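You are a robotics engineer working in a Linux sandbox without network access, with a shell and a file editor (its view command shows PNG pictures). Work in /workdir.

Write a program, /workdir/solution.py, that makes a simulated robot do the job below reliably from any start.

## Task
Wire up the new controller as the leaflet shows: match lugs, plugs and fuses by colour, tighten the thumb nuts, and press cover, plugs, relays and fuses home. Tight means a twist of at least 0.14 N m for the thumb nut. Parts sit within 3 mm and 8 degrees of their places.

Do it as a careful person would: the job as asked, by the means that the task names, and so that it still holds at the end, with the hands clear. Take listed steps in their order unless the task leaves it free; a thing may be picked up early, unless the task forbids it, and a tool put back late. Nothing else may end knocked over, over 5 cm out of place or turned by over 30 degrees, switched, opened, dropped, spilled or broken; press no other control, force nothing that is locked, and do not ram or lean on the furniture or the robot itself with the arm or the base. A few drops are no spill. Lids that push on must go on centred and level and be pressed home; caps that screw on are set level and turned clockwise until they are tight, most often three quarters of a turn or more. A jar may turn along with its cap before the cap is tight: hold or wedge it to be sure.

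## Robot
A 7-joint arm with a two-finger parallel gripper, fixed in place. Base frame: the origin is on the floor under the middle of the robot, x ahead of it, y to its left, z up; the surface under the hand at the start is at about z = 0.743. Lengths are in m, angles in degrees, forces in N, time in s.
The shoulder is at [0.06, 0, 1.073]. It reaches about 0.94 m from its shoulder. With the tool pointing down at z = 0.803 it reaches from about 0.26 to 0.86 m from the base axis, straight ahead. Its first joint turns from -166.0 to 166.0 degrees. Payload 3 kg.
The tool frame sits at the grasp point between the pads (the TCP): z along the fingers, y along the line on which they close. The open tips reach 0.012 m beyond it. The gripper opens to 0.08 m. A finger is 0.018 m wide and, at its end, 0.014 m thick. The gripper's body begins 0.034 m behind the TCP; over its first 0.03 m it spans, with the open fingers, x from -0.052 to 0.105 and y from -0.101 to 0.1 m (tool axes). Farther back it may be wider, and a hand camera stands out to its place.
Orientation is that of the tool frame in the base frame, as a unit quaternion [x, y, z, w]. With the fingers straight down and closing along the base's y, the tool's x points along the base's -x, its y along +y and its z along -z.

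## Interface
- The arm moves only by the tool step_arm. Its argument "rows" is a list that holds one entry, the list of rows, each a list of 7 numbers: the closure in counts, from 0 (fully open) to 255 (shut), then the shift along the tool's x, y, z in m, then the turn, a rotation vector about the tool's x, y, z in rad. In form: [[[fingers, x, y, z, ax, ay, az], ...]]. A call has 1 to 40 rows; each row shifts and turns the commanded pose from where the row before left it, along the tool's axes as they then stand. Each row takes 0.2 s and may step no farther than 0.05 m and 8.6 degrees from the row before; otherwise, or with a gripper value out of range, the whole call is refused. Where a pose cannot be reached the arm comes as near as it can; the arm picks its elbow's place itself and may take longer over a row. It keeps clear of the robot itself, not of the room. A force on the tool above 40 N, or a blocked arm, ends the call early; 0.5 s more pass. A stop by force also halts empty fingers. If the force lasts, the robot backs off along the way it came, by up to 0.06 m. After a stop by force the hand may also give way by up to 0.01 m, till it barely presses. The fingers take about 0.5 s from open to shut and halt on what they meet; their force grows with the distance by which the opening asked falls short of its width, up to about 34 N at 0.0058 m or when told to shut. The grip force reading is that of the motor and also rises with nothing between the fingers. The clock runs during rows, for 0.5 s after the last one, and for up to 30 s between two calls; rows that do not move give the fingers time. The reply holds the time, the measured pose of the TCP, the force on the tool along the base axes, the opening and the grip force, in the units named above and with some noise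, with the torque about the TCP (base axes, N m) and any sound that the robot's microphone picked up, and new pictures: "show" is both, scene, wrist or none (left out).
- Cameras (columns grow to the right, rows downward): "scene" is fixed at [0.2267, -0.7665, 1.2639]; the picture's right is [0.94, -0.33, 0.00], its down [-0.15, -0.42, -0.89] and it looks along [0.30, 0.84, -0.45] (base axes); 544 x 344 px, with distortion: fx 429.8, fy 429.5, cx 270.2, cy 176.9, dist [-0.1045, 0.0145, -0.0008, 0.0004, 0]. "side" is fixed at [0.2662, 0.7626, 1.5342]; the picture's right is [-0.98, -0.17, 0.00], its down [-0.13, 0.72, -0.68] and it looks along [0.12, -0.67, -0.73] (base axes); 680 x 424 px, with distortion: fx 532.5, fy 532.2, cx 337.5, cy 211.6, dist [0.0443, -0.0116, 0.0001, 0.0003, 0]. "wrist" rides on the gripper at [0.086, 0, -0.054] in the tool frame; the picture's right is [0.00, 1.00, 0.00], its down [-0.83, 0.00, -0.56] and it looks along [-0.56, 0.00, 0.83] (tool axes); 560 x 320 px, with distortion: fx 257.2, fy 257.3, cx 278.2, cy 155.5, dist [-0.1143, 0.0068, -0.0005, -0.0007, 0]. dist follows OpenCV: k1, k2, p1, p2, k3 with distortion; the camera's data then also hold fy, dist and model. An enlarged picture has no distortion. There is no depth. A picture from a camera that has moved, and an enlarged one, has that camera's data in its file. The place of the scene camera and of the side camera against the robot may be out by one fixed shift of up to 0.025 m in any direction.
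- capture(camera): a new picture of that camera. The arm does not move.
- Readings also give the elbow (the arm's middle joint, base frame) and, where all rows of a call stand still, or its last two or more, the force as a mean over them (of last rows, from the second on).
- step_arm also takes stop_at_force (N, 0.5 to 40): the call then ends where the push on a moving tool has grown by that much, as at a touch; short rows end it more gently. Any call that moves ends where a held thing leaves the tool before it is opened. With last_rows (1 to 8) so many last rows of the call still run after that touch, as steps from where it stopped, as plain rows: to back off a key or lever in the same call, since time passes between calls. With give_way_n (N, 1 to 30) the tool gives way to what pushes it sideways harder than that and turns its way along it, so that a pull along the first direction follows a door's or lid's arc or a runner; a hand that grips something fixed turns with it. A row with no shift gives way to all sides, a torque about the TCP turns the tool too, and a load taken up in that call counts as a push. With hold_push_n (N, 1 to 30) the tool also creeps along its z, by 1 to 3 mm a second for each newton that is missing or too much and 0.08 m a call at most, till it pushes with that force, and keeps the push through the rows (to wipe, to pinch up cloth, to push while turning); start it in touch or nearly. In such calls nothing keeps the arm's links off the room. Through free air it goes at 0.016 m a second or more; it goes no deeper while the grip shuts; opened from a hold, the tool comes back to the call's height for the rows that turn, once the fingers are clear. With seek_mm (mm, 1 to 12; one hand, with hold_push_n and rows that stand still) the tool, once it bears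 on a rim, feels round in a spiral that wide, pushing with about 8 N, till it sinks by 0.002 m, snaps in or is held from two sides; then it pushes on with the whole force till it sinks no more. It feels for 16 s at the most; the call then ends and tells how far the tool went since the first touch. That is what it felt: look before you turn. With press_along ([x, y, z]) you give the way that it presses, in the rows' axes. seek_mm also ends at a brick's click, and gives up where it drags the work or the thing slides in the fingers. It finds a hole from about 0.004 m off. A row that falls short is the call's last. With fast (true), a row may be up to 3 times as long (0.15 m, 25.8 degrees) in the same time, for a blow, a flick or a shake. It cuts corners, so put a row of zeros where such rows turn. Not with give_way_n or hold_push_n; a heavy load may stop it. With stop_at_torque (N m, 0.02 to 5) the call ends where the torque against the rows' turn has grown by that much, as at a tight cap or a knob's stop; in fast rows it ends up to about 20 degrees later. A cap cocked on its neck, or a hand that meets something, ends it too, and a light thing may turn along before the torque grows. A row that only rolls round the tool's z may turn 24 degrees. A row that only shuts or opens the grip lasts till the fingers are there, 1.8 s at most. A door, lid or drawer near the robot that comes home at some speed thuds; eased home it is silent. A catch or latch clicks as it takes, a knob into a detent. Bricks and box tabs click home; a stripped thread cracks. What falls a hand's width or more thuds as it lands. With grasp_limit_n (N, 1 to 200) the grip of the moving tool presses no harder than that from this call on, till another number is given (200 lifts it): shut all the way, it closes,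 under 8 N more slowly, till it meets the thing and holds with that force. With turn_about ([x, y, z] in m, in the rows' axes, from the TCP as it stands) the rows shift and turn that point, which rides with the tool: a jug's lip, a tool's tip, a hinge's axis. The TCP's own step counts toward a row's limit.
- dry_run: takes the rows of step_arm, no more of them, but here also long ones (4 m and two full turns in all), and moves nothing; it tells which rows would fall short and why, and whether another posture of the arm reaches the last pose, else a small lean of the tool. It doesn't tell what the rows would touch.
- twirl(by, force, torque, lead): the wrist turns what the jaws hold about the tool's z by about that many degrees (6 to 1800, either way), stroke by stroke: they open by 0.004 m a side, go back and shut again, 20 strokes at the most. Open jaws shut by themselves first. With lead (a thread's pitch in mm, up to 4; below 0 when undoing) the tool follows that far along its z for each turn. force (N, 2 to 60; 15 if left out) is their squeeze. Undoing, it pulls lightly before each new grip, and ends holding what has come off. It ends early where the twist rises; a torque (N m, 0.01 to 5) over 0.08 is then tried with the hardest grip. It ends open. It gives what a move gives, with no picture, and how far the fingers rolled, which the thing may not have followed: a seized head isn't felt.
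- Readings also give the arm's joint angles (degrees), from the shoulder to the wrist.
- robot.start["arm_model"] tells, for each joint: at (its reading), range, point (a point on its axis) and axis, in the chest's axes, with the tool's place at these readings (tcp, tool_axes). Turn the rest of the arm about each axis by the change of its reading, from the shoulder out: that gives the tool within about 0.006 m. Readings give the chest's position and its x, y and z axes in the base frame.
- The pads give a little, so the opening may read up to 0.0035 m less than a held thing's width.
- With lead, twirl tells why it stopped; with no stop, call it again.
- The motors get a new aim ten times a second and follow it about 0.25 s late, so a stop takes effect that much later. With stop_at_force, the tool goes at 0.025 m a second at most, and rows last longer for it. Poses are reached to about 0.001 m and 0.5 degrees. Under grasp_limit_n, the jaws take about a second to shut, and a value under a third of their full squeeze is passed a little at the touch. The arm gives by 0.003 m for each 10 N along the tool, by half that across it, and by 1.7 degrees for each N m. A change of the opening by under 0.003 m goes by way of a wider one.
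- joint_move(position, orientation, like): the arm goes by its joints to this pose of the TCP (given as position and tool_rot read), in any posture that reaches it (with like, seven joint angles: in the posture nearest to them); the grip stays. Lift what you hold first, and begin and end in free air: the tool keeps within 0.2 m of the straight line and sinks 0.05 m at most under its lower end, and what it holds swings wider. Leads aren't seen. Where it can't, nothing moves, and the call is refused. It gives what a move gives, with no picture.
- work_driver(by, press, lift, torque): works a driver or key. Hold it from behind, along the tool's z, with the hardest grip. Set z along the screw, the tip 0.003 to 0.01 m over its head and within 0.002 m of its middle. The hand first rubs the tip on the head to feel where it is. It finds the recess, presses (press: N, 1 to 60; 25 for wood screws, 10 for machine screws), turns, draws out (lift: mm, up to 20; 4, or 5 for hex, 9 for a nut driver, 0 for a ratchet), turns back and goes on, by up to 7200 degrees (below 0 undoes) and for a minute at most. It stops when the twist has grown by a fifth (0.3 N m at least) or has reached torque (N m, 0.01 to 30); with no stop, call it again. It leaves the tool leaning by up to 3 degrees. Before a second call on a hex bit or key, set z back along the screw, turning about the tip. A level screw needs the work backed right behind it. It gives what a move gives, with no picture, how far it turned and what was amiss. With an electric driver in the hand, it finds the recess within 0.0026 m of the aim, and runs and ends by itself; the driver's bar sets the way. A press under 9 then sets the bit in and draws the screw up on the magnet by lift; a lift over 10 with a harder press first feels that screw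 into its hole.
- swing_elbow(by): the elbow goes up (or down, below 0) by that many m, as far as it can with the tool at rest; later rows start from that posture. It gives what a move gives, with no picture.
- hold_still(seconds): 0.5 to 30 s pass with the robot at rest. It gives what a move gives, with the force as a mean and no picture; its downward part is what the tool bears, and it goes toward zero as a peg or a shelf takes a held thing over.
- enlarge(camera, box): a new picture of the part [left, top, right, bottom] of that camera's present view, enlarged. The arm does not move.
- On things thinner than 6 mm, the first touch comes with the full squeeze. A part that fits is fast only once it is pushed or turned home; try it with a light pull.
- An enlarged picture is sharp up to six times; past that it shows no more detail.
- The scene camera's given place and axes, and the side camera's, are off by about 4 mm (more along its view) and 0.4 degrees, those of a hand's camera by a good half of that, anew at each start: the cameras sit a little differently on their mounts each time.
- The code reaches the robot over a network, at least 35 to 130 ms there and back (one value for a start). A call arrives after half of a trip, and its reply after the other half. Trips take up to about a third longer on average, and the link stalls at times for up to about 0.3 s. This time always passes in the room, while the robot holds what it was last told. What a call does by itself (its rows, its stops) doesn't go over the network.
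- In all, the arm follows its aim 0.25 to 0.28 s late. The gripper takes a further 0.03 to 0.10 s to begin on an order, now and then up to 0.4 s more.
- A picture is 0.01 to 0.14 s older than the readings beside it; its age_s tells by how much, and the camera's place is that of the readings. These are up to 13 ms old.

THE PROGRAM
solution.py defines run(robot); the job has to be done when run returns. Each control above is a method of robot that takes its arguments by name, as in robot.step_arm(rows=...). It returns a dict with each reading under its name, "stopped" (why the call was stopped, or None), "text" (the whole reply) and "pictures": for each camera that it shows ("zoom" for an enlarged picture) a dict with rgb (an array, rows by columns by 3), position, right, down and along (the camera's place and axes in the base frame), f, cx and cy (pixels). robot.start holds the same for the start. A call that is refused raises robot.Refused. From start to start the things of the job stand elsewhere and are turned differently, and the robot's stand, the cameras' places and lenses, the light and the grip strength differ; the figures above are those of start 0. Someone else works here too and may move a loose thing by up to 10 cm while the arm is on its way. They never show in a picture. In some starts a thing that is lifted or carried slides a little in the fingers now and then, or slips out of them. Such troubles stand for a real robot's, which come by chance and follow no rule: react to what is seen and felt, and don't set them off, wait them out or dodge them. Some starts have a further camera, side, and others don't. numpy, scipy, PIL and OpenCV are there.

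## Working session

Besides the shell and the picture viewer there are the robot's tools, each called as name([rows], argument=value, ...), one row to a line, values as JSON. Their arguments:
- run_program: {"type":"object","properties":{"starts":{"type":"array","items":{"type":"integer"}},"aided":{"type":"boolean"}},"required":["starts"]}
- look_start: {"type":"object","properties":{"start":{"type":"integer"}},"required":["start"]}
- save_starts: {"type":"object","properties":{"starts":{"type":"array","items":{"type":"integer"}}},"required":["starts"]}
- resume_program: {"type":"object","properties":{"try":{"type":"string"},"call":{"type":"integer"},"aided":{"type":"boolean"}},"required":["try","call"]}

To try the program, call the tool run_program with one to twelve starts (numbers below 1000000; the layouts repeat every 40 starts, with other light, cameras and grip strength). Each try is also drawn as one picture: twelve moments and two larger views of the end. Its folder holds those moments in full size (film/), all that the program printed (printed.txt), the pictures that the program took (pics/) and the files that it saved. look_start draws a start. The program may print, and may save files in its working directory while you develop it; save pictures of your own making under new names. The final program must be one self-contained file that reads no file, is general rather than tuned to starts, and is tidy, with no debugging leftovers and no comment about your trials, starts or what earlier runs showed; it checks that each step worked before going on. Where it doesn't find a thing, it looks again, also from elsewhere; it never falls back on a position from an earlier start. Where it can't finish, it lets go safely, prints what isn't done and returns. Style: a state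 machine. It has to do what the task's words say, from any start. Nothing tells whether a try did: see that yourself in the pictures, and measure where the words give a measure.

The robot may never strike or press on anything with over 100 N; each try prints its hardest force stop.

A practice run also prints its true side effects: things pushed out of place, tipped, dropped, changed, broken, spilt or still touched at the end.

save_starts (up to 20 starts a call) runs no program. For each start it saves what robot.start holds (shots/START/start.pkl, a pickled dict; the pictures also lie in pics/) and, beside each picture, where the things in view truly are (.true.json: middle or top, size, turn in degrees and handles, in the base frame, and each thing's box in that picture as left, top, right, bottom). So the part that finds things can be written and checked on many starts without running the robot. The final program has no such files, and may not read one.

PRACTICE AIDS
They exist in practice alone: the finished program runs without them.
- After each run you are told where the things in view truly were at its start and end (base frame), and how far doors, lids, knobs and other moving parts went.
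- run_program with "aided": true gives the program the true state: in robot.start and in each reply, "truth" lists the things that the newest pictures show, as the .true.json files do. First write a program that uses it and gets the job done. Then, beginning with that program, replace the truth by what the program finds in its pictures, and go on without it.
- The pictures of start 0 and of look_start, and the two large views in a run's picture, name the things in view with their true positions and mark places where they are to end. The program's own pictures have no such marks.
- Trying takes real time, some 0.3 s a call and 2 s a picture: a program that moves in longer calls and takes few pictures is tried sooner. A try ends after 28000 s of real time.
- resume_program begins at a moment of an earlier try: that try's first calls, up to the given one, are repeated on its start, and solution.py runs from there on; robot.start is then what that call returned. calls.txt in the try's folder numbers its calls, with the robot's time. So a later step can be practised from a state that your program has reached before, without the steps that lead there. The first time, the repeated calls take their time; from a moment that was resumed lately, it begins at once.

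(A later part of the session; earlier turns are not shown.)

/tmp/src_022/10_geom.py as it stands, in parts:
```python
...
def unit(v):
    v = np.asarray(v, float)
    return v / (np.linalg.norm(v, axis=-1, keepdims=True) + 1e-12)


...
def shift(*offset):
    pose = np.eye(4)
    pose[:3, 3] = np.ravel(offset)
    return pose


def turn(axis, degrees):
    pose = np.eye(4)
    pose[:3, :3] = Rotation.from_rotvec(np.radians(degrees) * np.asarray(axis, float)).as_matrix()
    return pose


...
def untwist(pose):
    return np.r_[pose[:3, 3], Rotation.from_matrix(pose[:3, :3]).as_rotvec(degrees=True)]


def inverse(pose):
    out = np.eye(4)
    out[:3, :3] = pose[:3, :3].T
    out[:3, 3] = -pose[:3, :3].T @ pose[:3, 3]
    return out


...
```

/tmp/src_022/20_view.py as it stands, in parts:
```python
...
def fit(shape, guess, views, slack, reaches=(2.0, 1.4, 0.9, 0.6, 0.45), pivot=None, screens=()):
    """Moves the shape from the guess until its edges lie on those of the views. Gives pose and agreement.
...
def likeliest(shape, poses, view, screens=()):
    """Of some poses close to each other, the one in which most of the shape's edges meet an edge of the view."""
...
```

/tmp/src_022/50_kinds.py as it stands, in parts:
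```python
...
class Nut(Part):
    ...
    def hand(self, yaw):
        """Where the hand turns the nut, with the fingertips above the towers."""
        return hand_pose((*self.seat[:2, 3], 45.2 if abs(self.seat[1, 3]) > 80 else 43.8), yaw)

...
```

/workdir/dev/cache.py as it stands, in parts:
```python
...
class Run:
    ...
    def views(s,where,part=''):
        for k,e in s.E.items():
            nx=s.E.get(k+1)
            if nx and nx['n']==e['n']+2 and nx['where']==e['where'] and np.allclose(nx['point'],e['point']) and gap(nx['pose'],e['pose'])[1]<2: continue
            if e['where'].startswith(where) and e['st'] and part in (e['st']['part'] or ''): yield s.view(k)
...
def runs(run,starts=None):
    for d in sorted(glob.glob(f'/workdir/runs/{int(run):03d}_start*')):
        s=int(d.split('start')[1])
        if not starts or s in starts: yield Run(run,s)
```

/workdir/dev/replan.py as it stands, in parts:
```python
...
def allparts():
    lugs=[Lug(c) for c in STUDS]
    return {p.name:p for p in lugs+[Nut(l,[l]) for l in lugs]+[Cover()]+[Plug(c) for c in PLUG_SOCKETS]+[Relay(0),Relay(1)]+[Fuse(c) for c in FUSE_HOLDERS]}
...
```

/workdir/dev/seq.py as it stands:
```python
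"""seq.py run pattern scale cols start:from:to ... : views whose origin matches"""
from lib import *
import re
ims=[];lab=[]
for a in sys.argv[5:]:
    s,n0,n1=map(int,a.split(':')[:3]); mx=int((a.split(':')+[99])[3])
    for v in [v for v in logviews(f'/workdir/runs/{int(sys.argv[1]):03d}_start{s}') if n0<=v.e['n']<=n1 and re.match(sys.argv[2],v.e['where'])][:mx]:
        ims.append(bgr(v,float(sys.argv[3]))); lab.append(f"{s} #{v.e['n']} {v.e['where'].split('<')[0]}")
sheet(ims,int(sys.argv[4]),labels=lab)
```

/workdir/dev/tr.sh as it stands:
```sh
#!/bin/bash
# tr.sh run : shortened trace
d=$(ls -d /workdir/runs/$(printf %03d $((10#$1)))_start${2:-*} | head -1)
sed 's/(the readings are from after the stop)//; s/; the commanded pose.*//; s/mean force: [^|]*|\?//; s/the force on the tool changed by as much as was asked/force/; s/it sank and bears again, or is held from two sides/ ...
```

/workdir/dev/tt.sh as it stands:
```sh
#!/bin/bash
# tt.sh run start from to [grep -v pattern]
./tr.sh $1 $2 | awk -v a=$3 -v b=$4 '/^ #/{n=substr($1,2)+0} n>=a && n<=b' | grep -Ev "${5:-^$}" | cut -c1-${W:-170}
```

```bash
cd /workdir/dev && W=175 ./tt.sh 22 80 125 126; W=175 ./tt.sh 22 80 172 196 'view|look<|settle|travel|let_go|approach' ; W=175 ./tt.sh 22 89 104 116 'view|look<|approach'; grep -c heard ../runs/022_*/trace.txt | cut -d: -f2 | xargs;  for s in 44 45 46 49 50 51 52; do ./tr.sh 21 $s | awk '/^== put_in cover/{f=1} f&&/seek|fit look_at/{print} f&&/fit look_at/{exit}' | cut -c1-200; done; python seq.py 22 'look_at_seat|approach' 0.7 3 80:132:136 84:131:134:1 114:147:150:1 80:190:196:1
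```

```text
 #125 t217 settle<install p[-0. 1.7 57.6] y90 l0 d[0.1 1.1 -0. ] F[0.2 0.2 -0.2] w43.5/45 
 #126 t217 settle<install p[-0.8 0.5 57.7] y90 l1 d[-0.7 -0.1 0.1] F[0.4 0.5 -0.4] w43.5/44 
 #172 t339 seek<install p[0.1 0.5 48. ] y90 l20 d[0. 0. 0.] F[2.1 -10.5 9.1] w43.2/46 went: [-0.0002, 0.0001, -0.0006]
 #173 t355 seek<install p[0.4 2. 47.6] y95 l24 d[0. 0. 0.] F[-10.3 1.2 7.8] w44.8/45 went: [0.0003, 0.0014, -0.0007]
== check cover (after call 175, cpu 14)
 fit look_at_seat q0.96 at[0.5 -0.1 48.1] moved[0.5 -0.1 -0.5 0.5 2.7 -0.1]
 fit look_at_seat q0.92 at[-0.6 -0. 49.1] moved[-0.6 -0. 2. -0.4 -0.6 -0.4]
cover: it is not home yet
== plan cover (after call 180, cpu 16)
 route cost 4.2 w44/54 y90 l-1 m25 -> seat y90 l-0 m25 coil None
== pick_up cover (after call 182, cpu 16)
 #184 t371 touch<reach_down p[0.4 -25.3 46.9] y90 l0 d[-0.4 0.2 -0.5] F[-0.3 0.4 -0.9] w53.5/0 
 #185 t373 pick_up p[0.3 -25.2 47. ] y90 l0 d[-0.5 0.3 -0.4] F[0. 0.1 -1.1] w43.7/46 
== put_in cover (after call 185, cpu 16)
 #187 t383 seek<install p[-0.2 -24.9 44.9] y90 l1 d[0. 0. 0.] F[-0.9 -1.5 -0.1] w43.7/45 went: [-0.0002, -0.0001, -0.0018] | heard: snap | stop 8: sank
== check cover (after call 189, cpu 16)
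 fit look_at_seat q0.99 at[0.4 -0.1 45.8] moved[0.4 -0.1 0.2 0. 2.1 0.1]
== search relay 1 (after call 191, cpu 16)
 #104 t194 touch<reach_down p[219.7 309.3 28.8] y186 l0 d[-1. 0.2 -1. ] F[-0. -0.1 0.2] w53.7/0 
 #105 t195 pick_up p[219.7 309.3 28.8] y186 l0 d[-1. 0.2 -1. ] F[0.2 0.6 -0.8] w43.1/41 
 #106 t196 pick_up p[220.6 308.1 59.5] y186 l0 d[-0.2 -1. -0.3] F[0.2 -0.1 0.2] w43.1/42 
 #107 t202 travel<carry p[-1.7 2.4 72.6] y90 l0 d[-1.7 1.4 -0.7] F[-0.4 -0.6 -0.3] w43.1/41 
 fit pose_in_hand q0.98 at[-1.5 1.7 64.3] moved[0.2 0.2 -0.5 -0.1 -0.6 0.1]
 fit pose_in_hand q0.98 at[-1.5 1.4 64.3] moved[0.2 0.3 -0.2 -0.1 -0.6 0.1]
== put_in cover (after call 108, cpu 12)
 #109 t203 settle<install p[-1.4 1.5 66. ] y90 l1 d[-1.3 0.8 0.1] F[0.9 -1.2 -0.9] w43.1/41 
 #110 t204 settle<install p[-1.5 1.9 65.7] y90 l1 d[-1.3 1.1 -0.1] F[-0.6 0.3 -0.6] w43.1/41 
 #111 t204 settle<install p[0.2 0.2 65.3] y89 l1 d[0.4 -0.5 -0.6] F[-0.1 -0.4 -0.7] w43.1/41 
 #112 t207 seek<install p[-0.1 0.7 54.2] y90 l0 d[0. 0. 0.] F[0.5 0.1 0.4] w43.4/41 went: [-0.0002, 0.0001, -0.0007] | stop 8: sank
 #113 t209 seek<install p[0.1 0.8 54.9] y90 l0 d[0. 0. 0.] F[0.1 -0.2 2.5] w43.4/40 went: [0.0, 0.0002, 0.0009] | stop 7: sank
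 #114 t210 let_go<install p[0.3 0.6 53.7] y90 l0 d[0.2 -0.2 -1.2] F[-0.1 1.1 -0.7] w48.9/0 
 #115 t212 let_go<install p[0.3 0.5 84. ] y90 l0 d[0.2 -0.4 -0.9] F[0.1 -0.7 0.5] w48.9/0 
== check cover (after call 115, cpu 12)
 #116 t215 travel<look_at_seat p[6.3 -0.8 115.7] y-0 l10 d[0.1 -0.7 -1.3] F[0.1 -0.1 -0.7] w48.9/0 
5 3 5 4 5 5 3 8 4 4 4 4
 #529 t901 seek<install p[0. -0.4 46.2] y90 l9 d[0. 0. 0.] F[-0.1 0.3 0.2] w43.6/31 went: [0.0002, -0.0002, -0.0007] | heard: snap | stop 8: sank
 fit look_at_seat q0.97 at[0.4 0. 45.9] moved[0.4 0. -0.2 -0.1 2. -0.2]
 #616 t1107 seek<install p[-0. -4.1 46.5] y90 l0 d[0. 0. 0.] F[-0. 0.1 0.6] w43.4/30 went: [0.002, -0.0026, -0.0079] | heard: snap | stop 8: sank
 fit look_at_seat q0.97 at[0.2 -0. 45.5] moved[0.2 -0. 0.4 0. 1.5 -0.2]
 #558 t952 seek<install p[0.1 -1.9 47.5] y90 l0 d[0. 0. 0.] F[-0.4 1.2 1.7] w43.7/27 went: [0.0002, -0.0006, -0.006] | heard: snap | stop 8: sank
 fit look_at_seat q0.99 at[0.3 -0. 46.1] moved[0.3 -0. -0. -0.1 1.3 -0.1]
 #638 t1088 seek<install p[-0.2 -0. 46.1] y90 l0 d[0. 0. 0.] F[0.4 0.4 -1. ] w43.7/35 went: [0.0001, -0.0003, -0.0008] | stop 8: sank
 #639 t1090 seek<install p[-0.1 0.1 46.2] y90 l0 d[0. 0. 0.] F[0.4 -0.4 0.2] w43.7/36 went: [-0.0001, 0.0, 0.0002] | stop 7: sank
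 fit look_at_seat q1.00 at[0.3 0. 45.3] moved[0.3 0. 0.7 -0.1 1.9 -0.1]
 #640 t1060 seek<install p[0.1 -0.5 44.9] y90 l0 d[0. 0. 0.] F[-0.1 0.6 0.6] w43.8/23 went: [0.0004, 0.0, -0.0009] | heard: snap | stop 8: sank
 fit look_at_seat q0.98 at[0.2 -0. 45.6] moved[0.2 -0. -0.5 -0.1 1.6 -0.1]
```

View /tmp/m.png

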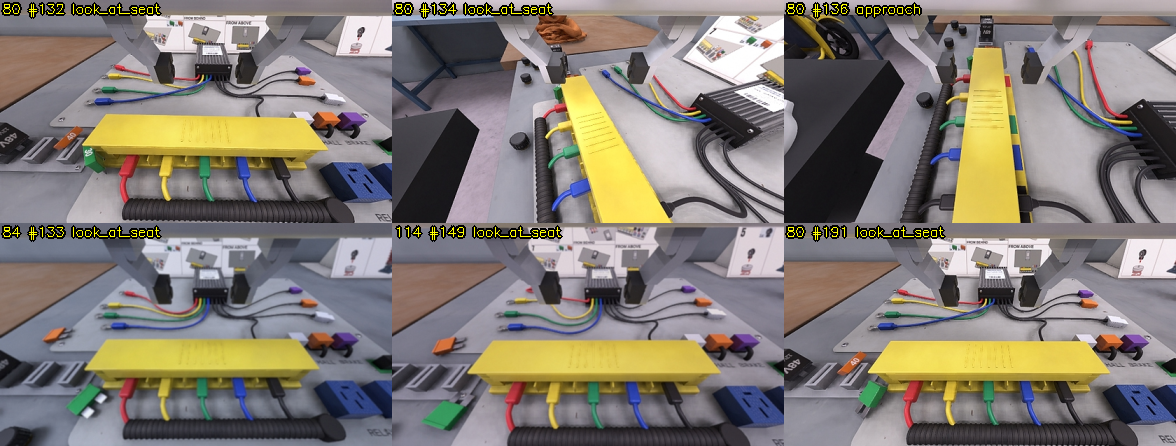

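```bash
cd /workdir/dev && W=150 ./tt.sh 22 86 188 346 'view|look<|settle|travel|let_go|approach|any_pose|search|recover|pick_up g|pick_up o|== plan' | head -70
```

```text
 route cost 16.4 w29/38 y175 l-14 m43 -> [128. 220. 4.] y60 l-15 m46 coil None
 #195 t376 touch<reach_down p[-34.9 191.7 16.5] y175 l14 d[0.2 -0.5 -0.2] F[0.5 0.5 -0.2] w37.2/0 
 #196 t377 pick_up p[-34.9 192.4 16.5] y175 l14 d[0.2 0.2 -0.2] F[0.1 2.1 0.5] w28.9/32 
 #197 t378 pick_up p[-35.1 191.8 54. ] y175 l13 d[0. 0. 0.] F[-0.2 -0.4 1.3] w0.1/25 stop 3: the held thing left the tool
green fuse: stop 3: the held thing left the tool
 route cost 16.2 w29/38 y-3 l20 m57 -> [120. 281. 1.] y-60 l5 m45 coil None
 #212 t412 touch<reach_down p[-33.4 192. 20.5] y-3 l21 d[1.3 0.3 0.6] F[-0.3 -0.4 0.5] w38.1/0 
 #213 t413 pick_up p[-33.5 191.5 20.4] y-3 l20 d[1.1 -0.1 0.5] F[-1.5 -1.1 2.7] w28.7/32 
 #214 t415 touch<pick_up p[-34. 191.6 20.6] y-3 l20 d[0. 0. 0.] F[1. 0.1 -0.4] w28.7/32 stop 4: force
 #215 t416 pick_up p[-34.5 192.4 51.9] y-3 l20 d[0. 0. 0.] F[0.5 0.6 0.6] w0.2/25 stop 3: the held thing left the tool
green fuse: stop 3: the held thing left the tool
 route cost 4.0 w29/38 y-1 l-13 m24 -> seat y-0 l35 m56 coil None
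 #231 t444 touch<reach_down p[-33.9 191.6 25.2] y-1 l13 d[0.6 0. -0.2] F[-0.1 -0.8 0.9] w38.2/0 
 #232 t445 pick_up p[-34. 191.6 25.2] y-1 l13 d[0.4 0. -0.2] F[0.2 -0.4 -0.4] w28.8/32 
 #233 t447 touch<pick_up p[-34.6 191.6 25.1] y-1 l13 d[7.9 0. -1.3] F[22.5 -0.3 -5. ] w28.8/32 
 #234 t448 pick_up p[-36.3 191.7 28.2] y-1 l13 d[0. 0. 0.] F[5.2 0.6 -2.5] w28.8/32 stop 3: the force on the tool passed its limit at 40 N 
green fuse: stop 3: the force on the tool passed its limit at 40 N 
 route cost 5.1 w29/38 y179 l-1 m43 -> seat y180 l-45 m9 coil None
 #254 t482 touch<reach_down p[-33.4 191.2 24.1] y179 l1 d[0.3 -0.4 0.8] F[-0. 0.8 -0.4] w37.9/0 
 #255 t482 pick_up p[-33.6 191.6 24.3] y179 l2 d[0.2 0. 1. ] F[-0.2 -0.2 0.6] w28.7/32 
 #256 t484 touch<pick_up p[-34.2 191.6 23.9] y179 l1 d[7.6 -0. -0.5] F[22.4 0.8 -3. ] w28.7/32 
 #257 t485 pick_up p[-36.1 191.6 28.2] y179 l1 d[0. 0. 0.] F[-0.6 2.4 -0.8] w28.7/32 stop 3: the force on the tool passed its limit at 40 N 
green fuse: stop 3: the force on the tool passed its limit at 40 N 
 route cost 14.7 w29/38 y180 l11 m24 -> [134. 220. 4.] y60 l-0 m59 coil None
 #279 t526 pick_up p[-35. 192.6 25.9] y180 l10 d[0.4 1.1 14.1] F[-0.3 -0.4 -0.7] w0.0/25 
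green fuse: the fingers do not hold it as planned
SKIPPED green fuse
 route cost 7.8 w29/38 y168 l-32 m42 -> seat y-0 l50 m51 coil None
 #298 t563 touch<reach_down p[40.3 212.1 15.7] y168 l33 d[-0.5 1.1 0.5] F[0.3 -0.4 0.6] w37.9/0 
 #299 t564 pick_up p[40.4 212. 15.8] y168 l33 d[-0.5 1. 0.6] F[-0.6 0.6 0.6] w28.5/32 
 #300 t565 pick_up p[39.5 211.2 44.5] y168 l33 d[-1.4 0.3 -0.6] F[-0.1 -0.8 0.6] w28.5/32 
 fit pose_in_hand q0.53 at[-42.3 -269.5 51.6] moved[-0.4 -0.4 0.4 1. -0.1 -0.3]
 fit pose_in_hand q0.69 at[-42.1 -269.6 52.4] moved[0.6 -0.4 -0.3 1.2 -0.1 -0.4]
== put_in orange fuse (after call 302, cpu 57)
 #306 t581 seek<install p[-24.1 -265.9 35.3] y-0 l40 d[0. 0. 0.] F[0.1 -0.1 1.9] w28.5/32 went: [0.0008, 0.0057, -0.0111] | stop 8: sank
 #307 t588 seek<install p[-19. -268.1 28.3] y-0 l40 d[0. 0. 0.] F[-0.7 0.1 2.7] w28.5/32 went: [0.0051, 0.0019, -0.0067] | stop 8: sank
== check orange fuse (after call 309, cpu 57)
 fit look_at_seat q0.64 at[-40.3 -269.7 32.8] moved[-0.3 0.3 0.3 -0.4 1.2 -0.2]
 fit look_at_seat q0.30 at[-40.1 -270. 35.8] moved[-0.1 0. 0.3 -0.1 0.2 0.1]
orange fuse: it is not home yet
 route cost 1.1 w8/17 y-90 l-1 m54 -> seat y-90 l0 m53 coil None
 #317 t606 touch<reach_down p[-39.8 -268. 46.9] y-90 l1 d[0. 0. 0.] F[-0.1 0.4 1.5] w17.7/0 stop 9: force
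 #318 t607 reach_down<pick_up p[-41. -267.1 46.8] y-90 l1 d[-1.2 0.9 -0.7] F[0.1 0.3 -0.2] w17.4/0 
 #319 t608 reach_down<pick_up p[-40.8 -267.9 62.7] y-90 l1 d[-1. 0.1 -1.2] F[-0.1 0.3 -0.4] w17.4/0 
 #323 t613 touch<reach_down p[-40.5 -269.2 41.7] y-90 l1 d[-1. -1.6 0. ] F[0.3 -0.3 0.1] w17.4/0 
 #324 t614 pick_up p[-40.3 -269.1 41.7] y-91 l1 d[-0.8 -1.5 0. ] F[-0.1 -0.1 0.4] w0.1/25 
orange fuse: the fingers do not hold it as planned
== check orange fuse (after call 326, cpu 58)
 fit look_at_seat q0.36 at[-39.9 -270. 34.2] moved[0.1 0. -0.3 -0.2 -1.5 -0. ]
 fit look_at_seat q0.27 at[-40. -270. 36.4] moved[-0. 0. -0.1 0. 0.2 0. ]
orange fuse: it is not seen at its seat
 route none
== drag orange fuse (after call 342, cpu 64)
 #344 t655 touch<drag p[-20.5 -265.8 21.5] y0 l0 d[0. 0. 0.] F[0.1 -0.4 -0.5] w0.0/25 stop 7: force
 #345 t657 drag p[-20.1 -296.1 21.3] y0 l0 d[0. 0. 0.] F[0.8 1.6 5. ] w0.0/24 
orange fuse: there was no room to grip it
```

```bash
cd /workdir/dev && python seq.py 22 'approach|pose_in_hand|look_at_seat' 0.5 4 86:188:196:1 86:248:256:1 86:300:331:6 93:190:196:1 105:183:189:1 110:250:259:1 97:170:176:1
```

```text
(no output)
```

View /tmp/m.png

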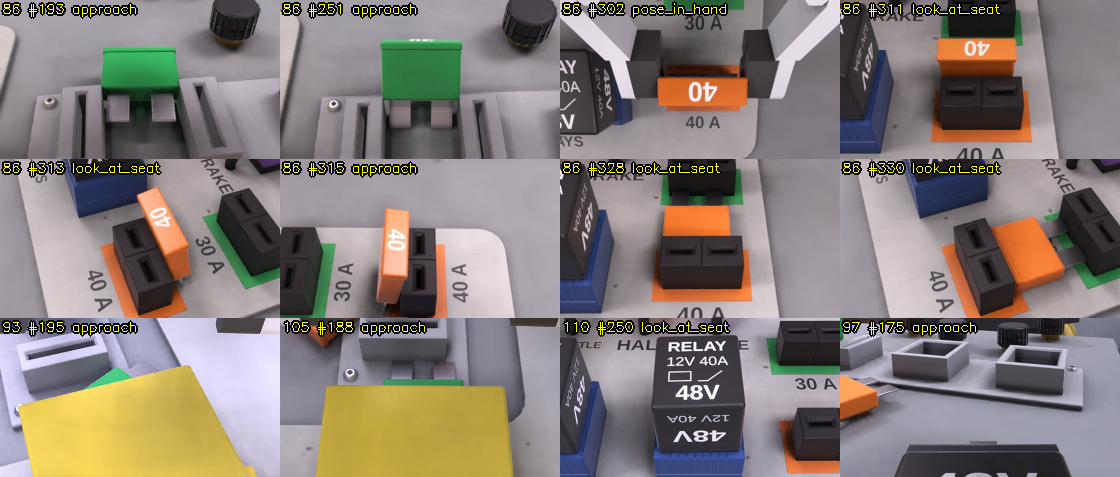

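```bash
cd /workdir/dev && W=260 ./tt.sh 22 86 301 305 'view|fit'; W=260 ./tt.sh 22 86 275 278 'view|fit'; echo; W=170 ./tt.sh 22 87 20 33 'view|look<'; echo; W=170 ./tt.sh 22 110 16 53 'view|look<|settle|travel|let_go|approach|any_pose|search|recover|pick_up|== plan'; echo;  W=170 ./tt.sh 22 87 208 290 'view|look<|settle|travel|let_go|approach|search|recover|pick_up|== plan|touch'
```

```text
 #301 t572 travel<carry p[-30. -269.3 54.8] y0 l50 d[-2. 1. -0.3] F[-0. 0.4 0.8] w28.5/32 
== put_in orange fuse (after call 302, cpu 57)
 #303 t574 settle<install p[-29.8 -268.7 47.8] y-0 l38 d[-1.2 0.9 -0.5] F[0.1 -0.1 0.5] w28.5/32 
 #304 t574 settle<install p[-29.4 -270.3 47.5] y-0 l38 d[-0.8 -0.6 -0.8] F[-0.2 -0.2 -0.3] w28.5/33 
 #305 t575 settle<install p[-28.9 -269.3 48.7] y-0 l38 d[-0.3 0.4 0.3] F[0.1 -0.3 -1.1] w28.5/32 
 #275 t522 settle<reach_down p[-33.9 193. 29.4] y180 l10 d[1.4 1.5 1.4] F[-0.6 -0.4 0.5] w37.8/0 
 #276 t523 settle<reach_down p[-34.1 193. 29.4] y180 l10 d[1.3 1.6 1.4] F[1.1 0.1 -1. ] w37.8/0 out of reach, approached as far as the arm can: row 1 (row 1: joint 3, 7 at its end (1 is at the shoulder); short by 0.004 m and 1.0 degrees)
 #277 t524 settle<reach_down p[-34.5 192. 29.4] y180 l10 d[0.8 0.6 1.3] F[0.4 -0.6 0. ] w37.8/0 
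 #278 t525 touch<reach_down p[-34.9 192.7 25.9] y180 l10 d[0.5 1.2 14.1] F[0.3 0.6 0. ] w37.8/0 out of reach, approached as far as the arm can: row 3 (row 3: joint 3, 7 at its end (1 is at the shoulder); short by 0.005 m and 1.0 degrees)

 fit any_pose_in q0.73 at[102.9 44.4 6.3] x[-1. -0.05 -0.08] z[0.08 -0.04 -1. ]
 fit any_pose_in q0.62 at[102.9 44.4 6.3] x[-1. -0.05 -0.08] z[0.08 -0.04 -1. ]
 fit any_pose_in q0.68 at[102.9 44.5 6.4] x[-1. -0.05 -0.07] z[0.07 -0.01 -1. ]
 fit any_pose_in q0.59 at[102.9 44.5 6.4] x[-1. -0.05 -0.07] z[0.07 -0.01 -1. ]
== plan black lug (after call 25, cpu 11)
 route cost 12.5 w11/20 y183 l4 m23 -> [89. 120. 6.] y129 l-0 m47 coil -3
== approach black lug (after call 25, cpu 11)
 #26 t47 travel<approach p[101.9 45.2 68.4] y183 l4 d[-0.6 0.7 0. ] F[-0.5 0.2 -1.1] w20.2/0 
 fit approach q0.57 at[103.1 44.8 6.6] moved[0.2 0.3 0.2 -0.7 -0.3 -0.5]
 fit approach q0.62 at[102.9 44.6 6.6] moved[-0.2 -0.2 -0. 0.3 -1.2 0.6]
== pick_up black lug (after call 27, cpu 11)
 #28 t48 settle<reach_down p[102.8 44.5 31.4] y183 l4 d[0.4 -0.1 -0.4] F[-0.3 0.7 0.3] w20.2/0 
 #29 t50 touch<reach_down p[101.6 44.4 18.8] y183 l4 d[-0.7 -0.2 0.3] F[0.4 0.1 1.4] w20.2/0 
 #30 t51 pick_up p[101.9 44.1 19.2] y183 l4 d[-0.4 -0.5 0.7] F[0.9 -1.3 2. ] w11.1/40 
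 #31 t52 pick_up p[101.9 43.5 50.1] y183 l4 d[-0.5 -1.1 1.6] F[0.3 -0.8 -1.4] w11.0/40 
 #32 t54 travel<carry p[106.9 61.3 49. ] y160 l4 d[0. 0. 0.] F[3.4 -4.4 -0.3] w2.8/40 stop 5: the force on the tool passed its limit at 42 N 
black lug: stop 5: the force on the tool passed its limit at 42 N 
== recover black lug (after call 32, cpu 12)
 #33 t56 touch<let_go_safely p[105.9 61.4 31.7] y160 l4 d[0. 0. 0.] F[0.4 -1.9 1. ] w2.8/40 stop 6: force

 route cost 18.2 w11/22 y146 l2 m53 -> [98. -47. 8.] y180 l-10 m35 coil 33
 #25 t48 touch<reach_down p[113.2 5.4 12.9] y146 l2 d[0.2 -0.5 -0.3] F[0.1 0. -0.2] w22.1/0 
black lug: stop 6: the force on the tool passed its limit at 51 N 
 fit identify q0.22 at[57.3 -227.3 5.5] x[0.02 1. 0. ] z[-0.01 -0. 1. ]
 fit identify q0.76 at[59.5 38.6 5.6] x[0.18 -0.98 0.05] z[0.04 0.06 1. ]
 route cost 25.9 w15/27 y131 l1 m50 -> [101. 74. 6.] y-51 l0 m51 coil -101
 #43 t88 touch<reach_down p[68.2 10.2 16.9] y131 l1 d[0. 0. 0.] F[-0.2 -0.4 0.4] w27.0/0 stop 7: force
 #47 t93 touch<reach_down p[68.5 10. 16.8] y131 l0 d[0. 0. 0.] F[0.1 0.4 1.4] w27.0/0 stop 7: force
 #52 t98 touch<reach_down p[70.4 11.9 16.7] y131 l0 d[0. 0. 0.] F[-1.4 0.4 2.2] w27.1/0 stop 7: force
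black lug: the fingers meet something beside it

 fit any_pose_in q0.80 at[68.5 327.5 21.9] x[0.67 -0.74 0. ] z[-0.02 -0.01 1. ]
 fit any_pose_in q0.80 at[68.5 327.5 21.9] x[0.67 -0.74 0. ] z[-0.02 -0.01 1. ]
 fit any_pose_in q0.64 at[68.4 327.9 21.4] x[0.67 -0.74 0. ] z[-0.03 -0.03 1. ]
 fit any_pose_in q0.64 at[68.4 327.9 21.4] x[0.67 -0.74 0. ] z[-0.03 -0.03 1. ]
 route cost 1.0 w28/37 y-48 l-2 m40 -> seat y0 l-0 m40 coil None
 fit pose_in_hand q0.29 at[-39.4 -158.4 57.6] moved[0.4 -0.4 -0.1 1.1 1. 0. ]
 fit pose_in_hand q0.47 at[-37. -157.9 61.5] moved[-0.2 0.1 0. -0.2 1.3 0.1]
== put_in relay 1 (after call 225, cpu 47)
 #229 t430 seek<install p[-41.5 -158.1 57.9] y6 l5 d[0. 0. 0.] F[9.4 13.1 7.8] w27.6/41 went: [-0.0004, -0.0015, 0.0002]
 #230 t447 seek<install p[-40.6 -156.9 58. ] y6 l3 d[0. 0. 0.] F[-1.3 0.4 11.6] w27.6/40 went: [-0.0002, 0.0015, 0.0001]
relay 1: it does not go in
 fit pose_in_hand q0.45 at[-40.9 -158.5 55.6] moved[-0.9 -0.1 -1.2 1.8 -4.1 0.2]
 fit pose_in_hand q0.41 at[-36.4 -158.2 58.7] moved[1.2 0.1 -1. -0.2 -0.4 1.2]
== put_in relay 1 (after call 233, cpu 47)
 #237 t469 seek<install p[-38.6 -153.6 58.9] y3 l8 d[0. 0. 0.] F[-0.6 -1.6 5.4] w27.6/41 went: [-0.0029, 0.0013, 0.0004]
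 #238 t475 seek<install p[-39. -155. 58.6] y4 l7 d[0. 0. 0.] F[-0.1 0.6 2.1] w28.1/40 went: [0.001, -0.0012, -0.0004] | stop 8: sank
relay 1: it does not go in
== put_back relay 1 (after call 239, cpu 47)
 fit pose_in_hand q0.35 at[95.5 281.4 45. ] moved[0.6 -0.5 -1.3 -0.4 0.3 -0.2]
 fit pose_in_hand q0.51 at[97.7 278.7 49.3] moved[-0.1 0. -0.1 0.3 -0.6 -0.2]
== set_down relay 1 (after call 241, cpu 48)
 fit any_pose_in q0.73 at[-4.7 262.9 25.8] x[1. 0.02 -0.05] z[0.05 -0.03 1. ]
 fit any_pose_in q0.73 at[-4.7 262.9 25.8] x[1. 0.02 -0.05] z[0.05 -0.03 1. ]
 fit any_pose_in q0.73 at[-5. 263.4 26.9] x[1. -0. -0.01] z[0.01 -0.02 1. ]
 fit any_pose_in q0.73 at[-5. 263.4 26.9] x[1. -0. -0.01] z[0.01 -0.02 1. ]
 route cost 0.9 w28/37 y-0 l1 m44 -> seat y-0 l0 m40 coil None
 fit pose_in_hand q0.98 at[-44. -157.2 57.6] moved[0. -0.4 0.8 -1. 1.4 0.1]
 fit pose_in_hand q0.98 at[-44. -157.2 57.6] moved[-0.3 -0.4 0.4 -1. 1.4 0.1]
== put_in relay 1 (after call 263, cpu 56)
 #267 t538 seek<install p[-41.7 -158. 41.3] y-0 l2 d[0. 0. 0.] F[-0.7 -0.8 1.6] w28.4/40 went: [-0.0009, -0.0012, -0.0101] | heard: snap | stop 8: sank
== check relay 1 (after call 269, cpu 56)
 fit look_at_seat q0.76 at[-40.2 -158. 36.2] moved[-0.2 0. -0.1 -0.3 -0.3 -0.4]
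 fit any_pose_in q0.76 at[93.3 286.1 12.9] x[0.01 -0.01 -1. ] z[0.7 -0.71 0.01]
 fit any_pose_in q0.76 at[93.3 286.1 12.9] x[0.01 -0.01 -1. ] z[0.7 -0.71 0.01]
 fit any_pose_in q0.73 at[93.1 286.5 12.7] x[0. 0.01 -1. ] z[0.71 -0.71 -0. ]
 fit any_pose_in q0.73 at[93.1 286.5 12.7] x[0. 0.01 -1. ] z[0.71 -0.71 -0. ]
 route cost 12.4 w28/37 y-45 l50 m38 -> [164. 292. 22.] y180 l-40 m42 coil None
```

```bash
cd /workdir/dev && python t_plan.py 22 87:30 110:26 110:45 87:220 | grep -v way; grep -h "^== check\|^== final\|fit look_at_seat" ../runs/02[12]_*/trace.txt | awk '/fit/{z=$0; sub(/.*at\[/,"",z); sub(/\].*/,"",z); split(z,a," "); k=(a[1]>50)?"plug":(a[2]<-260)?"fuse":(a[2]<-150)?"relay":(a[3]>40)?"cover":"nut"; s[k]=s[k]" "substr($3,2)} END{for(k in s) print k, s[k]}' | python -c "
import sys,numpy as np
for l in sys.stdin:
    k,*v=l.split(); v=np.sort(np.array(v,float)); print(k,len(v),v[:12],np.median(v))"
```

```text
relay 57 [0.29 0.38 0.56 0.6  0.61 0.62 0.63 0.64 0.66 0.71 0.72 0.73] 0.77
nut 73 [0.16 0.22 0.23 0.24 0.25 0.26 0.27 0.28 0.29 0.29 0.3  0.39] 0.83
fuse 46 [0.27 0.3  0.36 0.63 0.63 0.64 0.64 0.66 0.72 0.74 0.77 0.77] 0.9
plug 15 [0.8  0.92 0.95 0.97 0.97 0.97 0.97 0.97 0.97 0.98 0.98 0.98] 0.97
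cover 37 [0.92 0.96 0.96 0.97 0.97 0.97 0.97 0.98 0.98 0.98 0.98 0.98] 0.99Traceback (most recent call last):
  File "/workdir/dev/t_plan.py", line 12, in <module>
    P,part,T=restore(R,st); pose=st['partpose']; wide=R.view(st['wide']); close=[R.view(k) for k in st['views']]
             ~~~~~~~^^^^^^
  File "/workdir/dev/t_plan.py", line 5, in restore
    for k,p in P.items(): p.__dict__.update(st['parts'][k])
                                            ~~~~~~~~~~~^^^
KeyError: 'blue lug'
```

View /tmp/m.png

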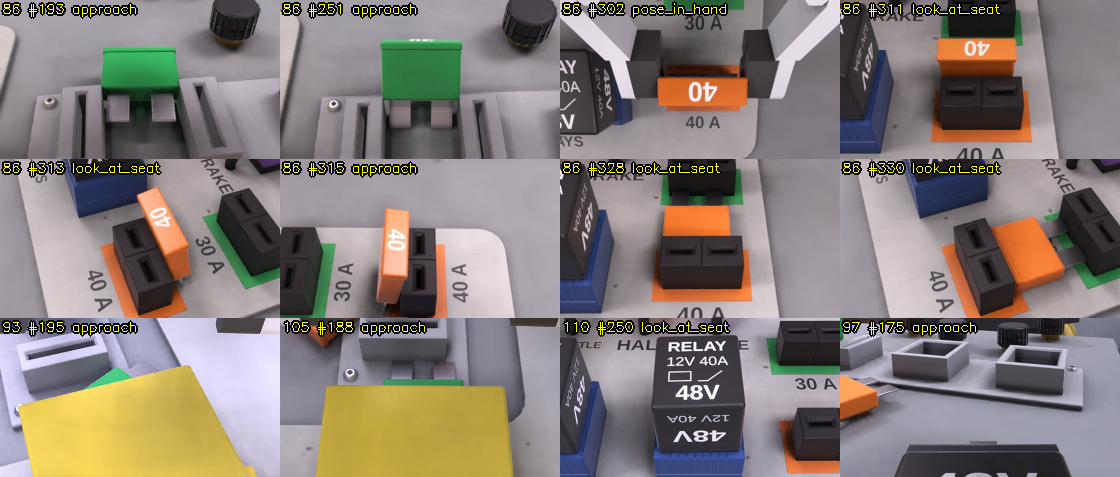

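```bash
cd /workdir/dev && sed -i "s/st\['parts'\]\[k\])/st['parts'].get(k,{}))/" t_plan.py && python seq.py 22 '.' 0.5 4 110:13:17:2 110:19:24:1 110:30:39:5 87:34:40:1 87:219:221:1 87:224:226:1 87:232:234:1;  W=170 ./tt.sh 22 110 26 29
```

```text
 #26 t54 pick_up p[113.7 5.4 13.1] y146 l2 d[0.8 -0.5 -0.1] F[2.3 0.2 1. ] w6.3/28 
 #27 t55 pick_up p[115.6 5.2 41.9] y146 l2 d[2.6 -0.7 -1.3] F[9.6 -1.1 -5. ] w6.4/27 
 #28 t57 travel<carry p[113.9 -22.8 45.6] y172 l7 d[0. 0. 0.] F[-0.4 0.4 0.3] w6.3/0 stop 6: the force on the tool passed its limit at 51 N 
black lug: stop 6: the force on the tool passed its limit at 51 N 
== recover black lug (after call 28, cpu 11)
 #29 t60 touch<let_go_safely p[114.9 -22.2 20.6] y172 l7 d[0. 0. 0.] F[-0.2 -0.2 2.5] w0.0/19 stop 7: force
```

View /tmp/m.png

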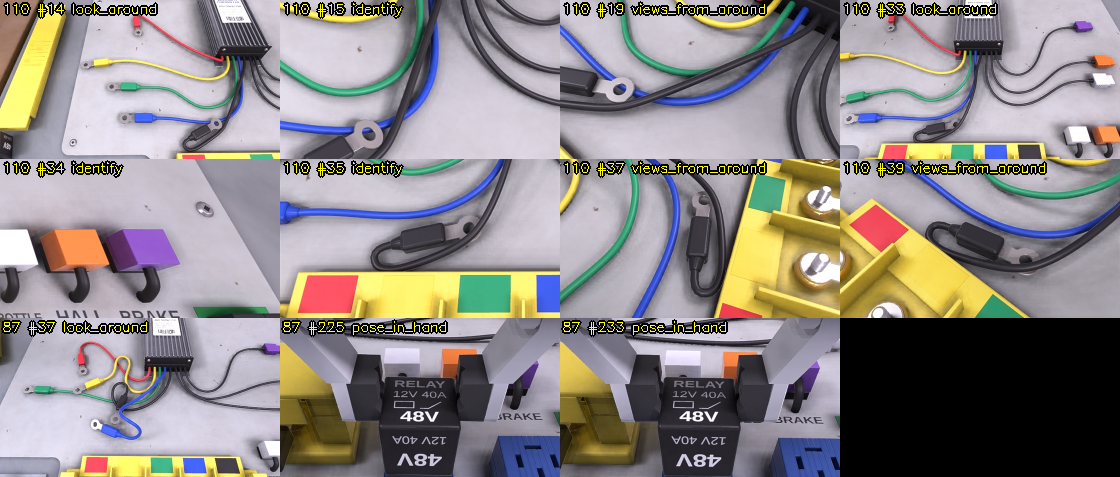

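```bash
cd /workdir/dev && W=170 ./tt.sh 22 110 14 24 'view|travel|look<|settle' | uniq; cat > t_slide.py <<'E'
"""t_slide.py run... : wide search of in-hand poses; lists those that slid"""
from cache import *
for run in sys.argv[1:]:
  for R in runs(run):
    for v in R.views('pose_in_hand'):
        st=v.e['st']; part=allparts()[st['part']]; pads=v.hand@shift(0,0,6); ex=v.hand@st['held']
        F=lambda g:fit(part.shape,g,[v],(1,0.3,1,1.5,3,1),pivot=pads)
        p0,q0=F(ex)
        if q0>0.62: continue
        o=[]
        for d in (X,Z,unit(X+Z),unit(Z-0.4*X)):
            g=likeliest(part.shape,[pads@shift(by*d)@turn(Y,pi)@inverse(pads)@ex for by in np.linspace(-14,14,43) for pi in range(-44,45,2)],v)
            p,q=F(F(g)[0]); o.append((q,untwist(inverse(pads)@p@inverse(ex)@pads)[[0,2,4]].round().tolist()))
        print(run,R.start,v.e['n'],part.name[:11],f'{q0:.2f} g',(-v.hand[2,[0,2]]).round(1),' '.join(f'{q:.2f}{d}'.replace('.0,',',').replace('.0]',']').replace(' ','') for q,d in sorted(o)[::-1][:3]))
E
time python t_slide.py 21 22
```

```text
 fit identify q0.38 at[106.4 11.8 5.5] x[0.73 -0.68 -0.04] z[0.01 -0.04 1. ]
 fit any_pose_in q0.55 at[114.2 5.1 2. ] x[-0.84 0.55 -0.03] z[0.52 0.79 -0.33]
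 fit any_pose_in q0.45 at[110.4 7.6 2.7] x[0.83 -0.52 0.21] z[0.47 0.85 0.23]
== plan black lug (after call 21, cpu 11)
 route cost 18.2 w11/22 y146 l2 m53 -> [98. -47. 8.] y180 l-10 m35 coil 33
== approach black lug (after call 21, cpu 11)
 fit approach q0.49 at[113.2 5.7 2.6] moved[-1. 0.6 0.6 0.6 0.7 -0.5]
 fit approach q0.47 at[113. 5.8 1.7] moved[-0.2 0.2 -0.9 3.5 1.7 -0.2]
== pick_up black lug (after call 23, cpu 11)
21 40 488 thumb nut o 0.17 g [-0.7  0.7] 0.20[9,0,43] 0.17[4,4,45] 0.16[-0,6,42]
21 42 46 blue lug 0.49 g [0. 1.] 0.78[6,-3,-9] 0.66[5,1,-1] 0.48[0,6,-9]
21 42 135 green lug 0.33 g [-0.  1.] 0.37[0,0,7] 0.36[1,-0,8] 0.34[-0,1,7]
21 42 160 green lug 0.57 g [0. 1.] 0.89[-0,2,2] 0.88[-1,3,-0] 0.87[1,0,3]
21 42 186 yellow lug 0.47 g [-0.  1.] 0.53[1,-2,4] 0.52[1,-2,4] 0.48[-0,-1,4]
21 42 235 green lug 0.54 g [-0.  1.] 0.60[-6,-6,32] 0.53[1,-9,32] 0.48[6,-12,33]
21 42 325 green lug 0.52 g [-0.  1.] 0.44[4,-12,30] 0.40[1,-12,45] 0.38[-10,-10,38]
21 42 470 green lug 0.60 g [0. 1.] 0.44[-10,-9,37] 0.38[-12,0,32] 0.34[5,-11,42]
21 42 510 green lug 0.35 g [-0.  1.] 0.47[6,-11,30] 0.45[1,-8,33] 0.41[-8,-8,46]
21 42 567 green lug 0.62 g [0. 1.] 0.34[5,-12,32] 0.31[-5,-4,35] 0.28[-0,-9,33]
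21 42 616 green lug 0.43 g [0. 1.] 0.40[0,-9,-44] 0.37[6,-13,35] 0.36[-10,-1,-45]
21 42 698 green lug 0.46 g [-0.  1.] 0.54[-10,-10,46] 0.41[1,-13,45] 0.35[-3,7,39]
21 42 722 green lug 0.45 g [0. 1.] 0.46[5,-13,43] 0.42[-7,-7,33] 0.39[0,-11,33]
21 42 758 green lug 0.34 g [0. 1.] 0.45[-0,6,40] 0.42[6,-0,40] 0.39[5,-12,33]
21 42 794 green lug 0.41 g [-0.  1.] 0.51[1,12,40] 0.45[6,-13,43] 0.45[12,0,41]
21 42 822 yellow lug 0.62 g [-0.  1.] 0.62[2,-1,4] 0.62[2,-1,4] 0.49[-0,0,5]
21 44 989 relay 1 0.43 g [0.6 0.8] 0.57[-3,7,-29] 0.48[5,-0,-33] 0.45[2,2,-33]
21 45 103 red lug 0.34 g [0.2 1. ] 0.73[0,-2,9] 0.69[1,-2,10] 0.66[1,-2,10]
21 48 678 thumb nut o 0.49 g [0.5 0.9] 0.92[-2,3,9] 0.91[-2,3,9] 0.90[1,0,8]
21 49 161 yellow lug 0.47 g [0.4 0.9] 0.64[-2,-0,3] 0.54[10,9,26] 0.50[-3,8,20]
21 49 941 thumb nut o 0.23 g [0. 1.] 0.63[-12,0,30] 0.59[-1,-2,-24] 0.54[4,-8,-6]
21 50 88 yellow lug 0.62 g [0. 1.] 0.76[1,-1,0] 0.76[1,-1,0] 0.76[1,-1,0]
21 50 232 thumb nut o 0.33 g [0. 1.] 0.91[0,-6,7] 0.87[4,-9,4] 0.87[-1,-5,5]
21 50 237 thumb nut o 0.36 g [0.2 1. ] 0.87[-2,0,13] 0.76[-1,-1,14] 0.72[-1,-0,14]
21 50 280 thumb nut o 0.35 g [0. 1.] 0.90[-0,-4,-3] 0.87[-1,-3,-3] 0.85[1,-5,-3]
21 51 804 relay 2 0.35 g [0.6 0.8] 0.40[-6,1,-1] 0.37[-7,-7,-46] 0.32[1,4,22]
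22 105 254 orange fuse 0.23 g [0. 1.] 0.32[1,-12,29] 0.31[6,-14,21] 0.30[-4,1,-34]
22 114 28 black lug 0.26 g [-0.  1.] 0.38[9,8,42] 0.38[11,0,39] 0.28[-5,11,-43]
22 114 269 orange fuse 0.27 g [0.7 0.7] 0.28[-0,1,2] 0.27[2,-0,-3] 0.27[0,0,4]
22 84 195 green fuse 0.46 g [0. 1.] 0.69[1,1,-2] 0.55[1,1,0] 0.41[-0,-0,4]
22 84 242 orange fuse 0.33 g [0.7 0.7] 0.36[0,0,-3] 0.35[-0,-0,5] 0.34[0,-0,1]
22 86 302 orange fuse 0.53 g [-0.8  0.6] 0.91[2,-5,-4] 0.86[3,-5,-0] 0.82[-1,-3,-3]
22 87 66 black lug 0.54 g [-0.  1.] 0.78[-2,-0,2] 0.76[-2,-1,2] 0.60[-5,12,40]
22 87 113 thumb nut o 0.49 g [-0.  1.] 0.91[1,2,-2] 0.90[1,2,-2] 0.90[1,2,-3]
22 87 225 relay 1 0.29 g [-0.  1.] 0.44[-2,-4,27] 0.44[-2,-4,25] 0.43[-10,-0,26]
22 87 233 relay 1 0.45 g [0. 1.] 0.55[-6,1,27] 0.49[-3,-2,26] 0.47[-4,-0,31]
22 87 241 relay 1 0.35 g [-0.1  1. ] 0.66[-0,14,-18] 0.55[8,8,-32] 0.46[-4,10,33]
22 89 47 thumb nut o 0.24 g [0. 1.] 0.88[-0,2,-1] 0.88[-0,3,-1] 0.87[-0,3,-1]
22 89 270 green fuse 0.23 g [0.6 0.8] 0.77[3,4,2] 0.76[3,4,4] 0.57[10,-2,-6]
22 89 295 orange fuse 0.29 g [0.7 0.7] 0.27[3,-0,-8] 0.24[-0,-1,12] 0.23[1,-2,16]
22 96 255 orange fuse 0.15 g [0.1 1. ] 0.28[2,-2,27] 0.22[9,9,40] 0.18[12,-0,44]
22 97 25 black lug 0.59 g [-0.  1.] 0.72[1,4,11] 0.71[2,4,11] 0.68[-1,6,9]
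real	0m31.981s
user	0m30.284s
sys	0m1.168s
```

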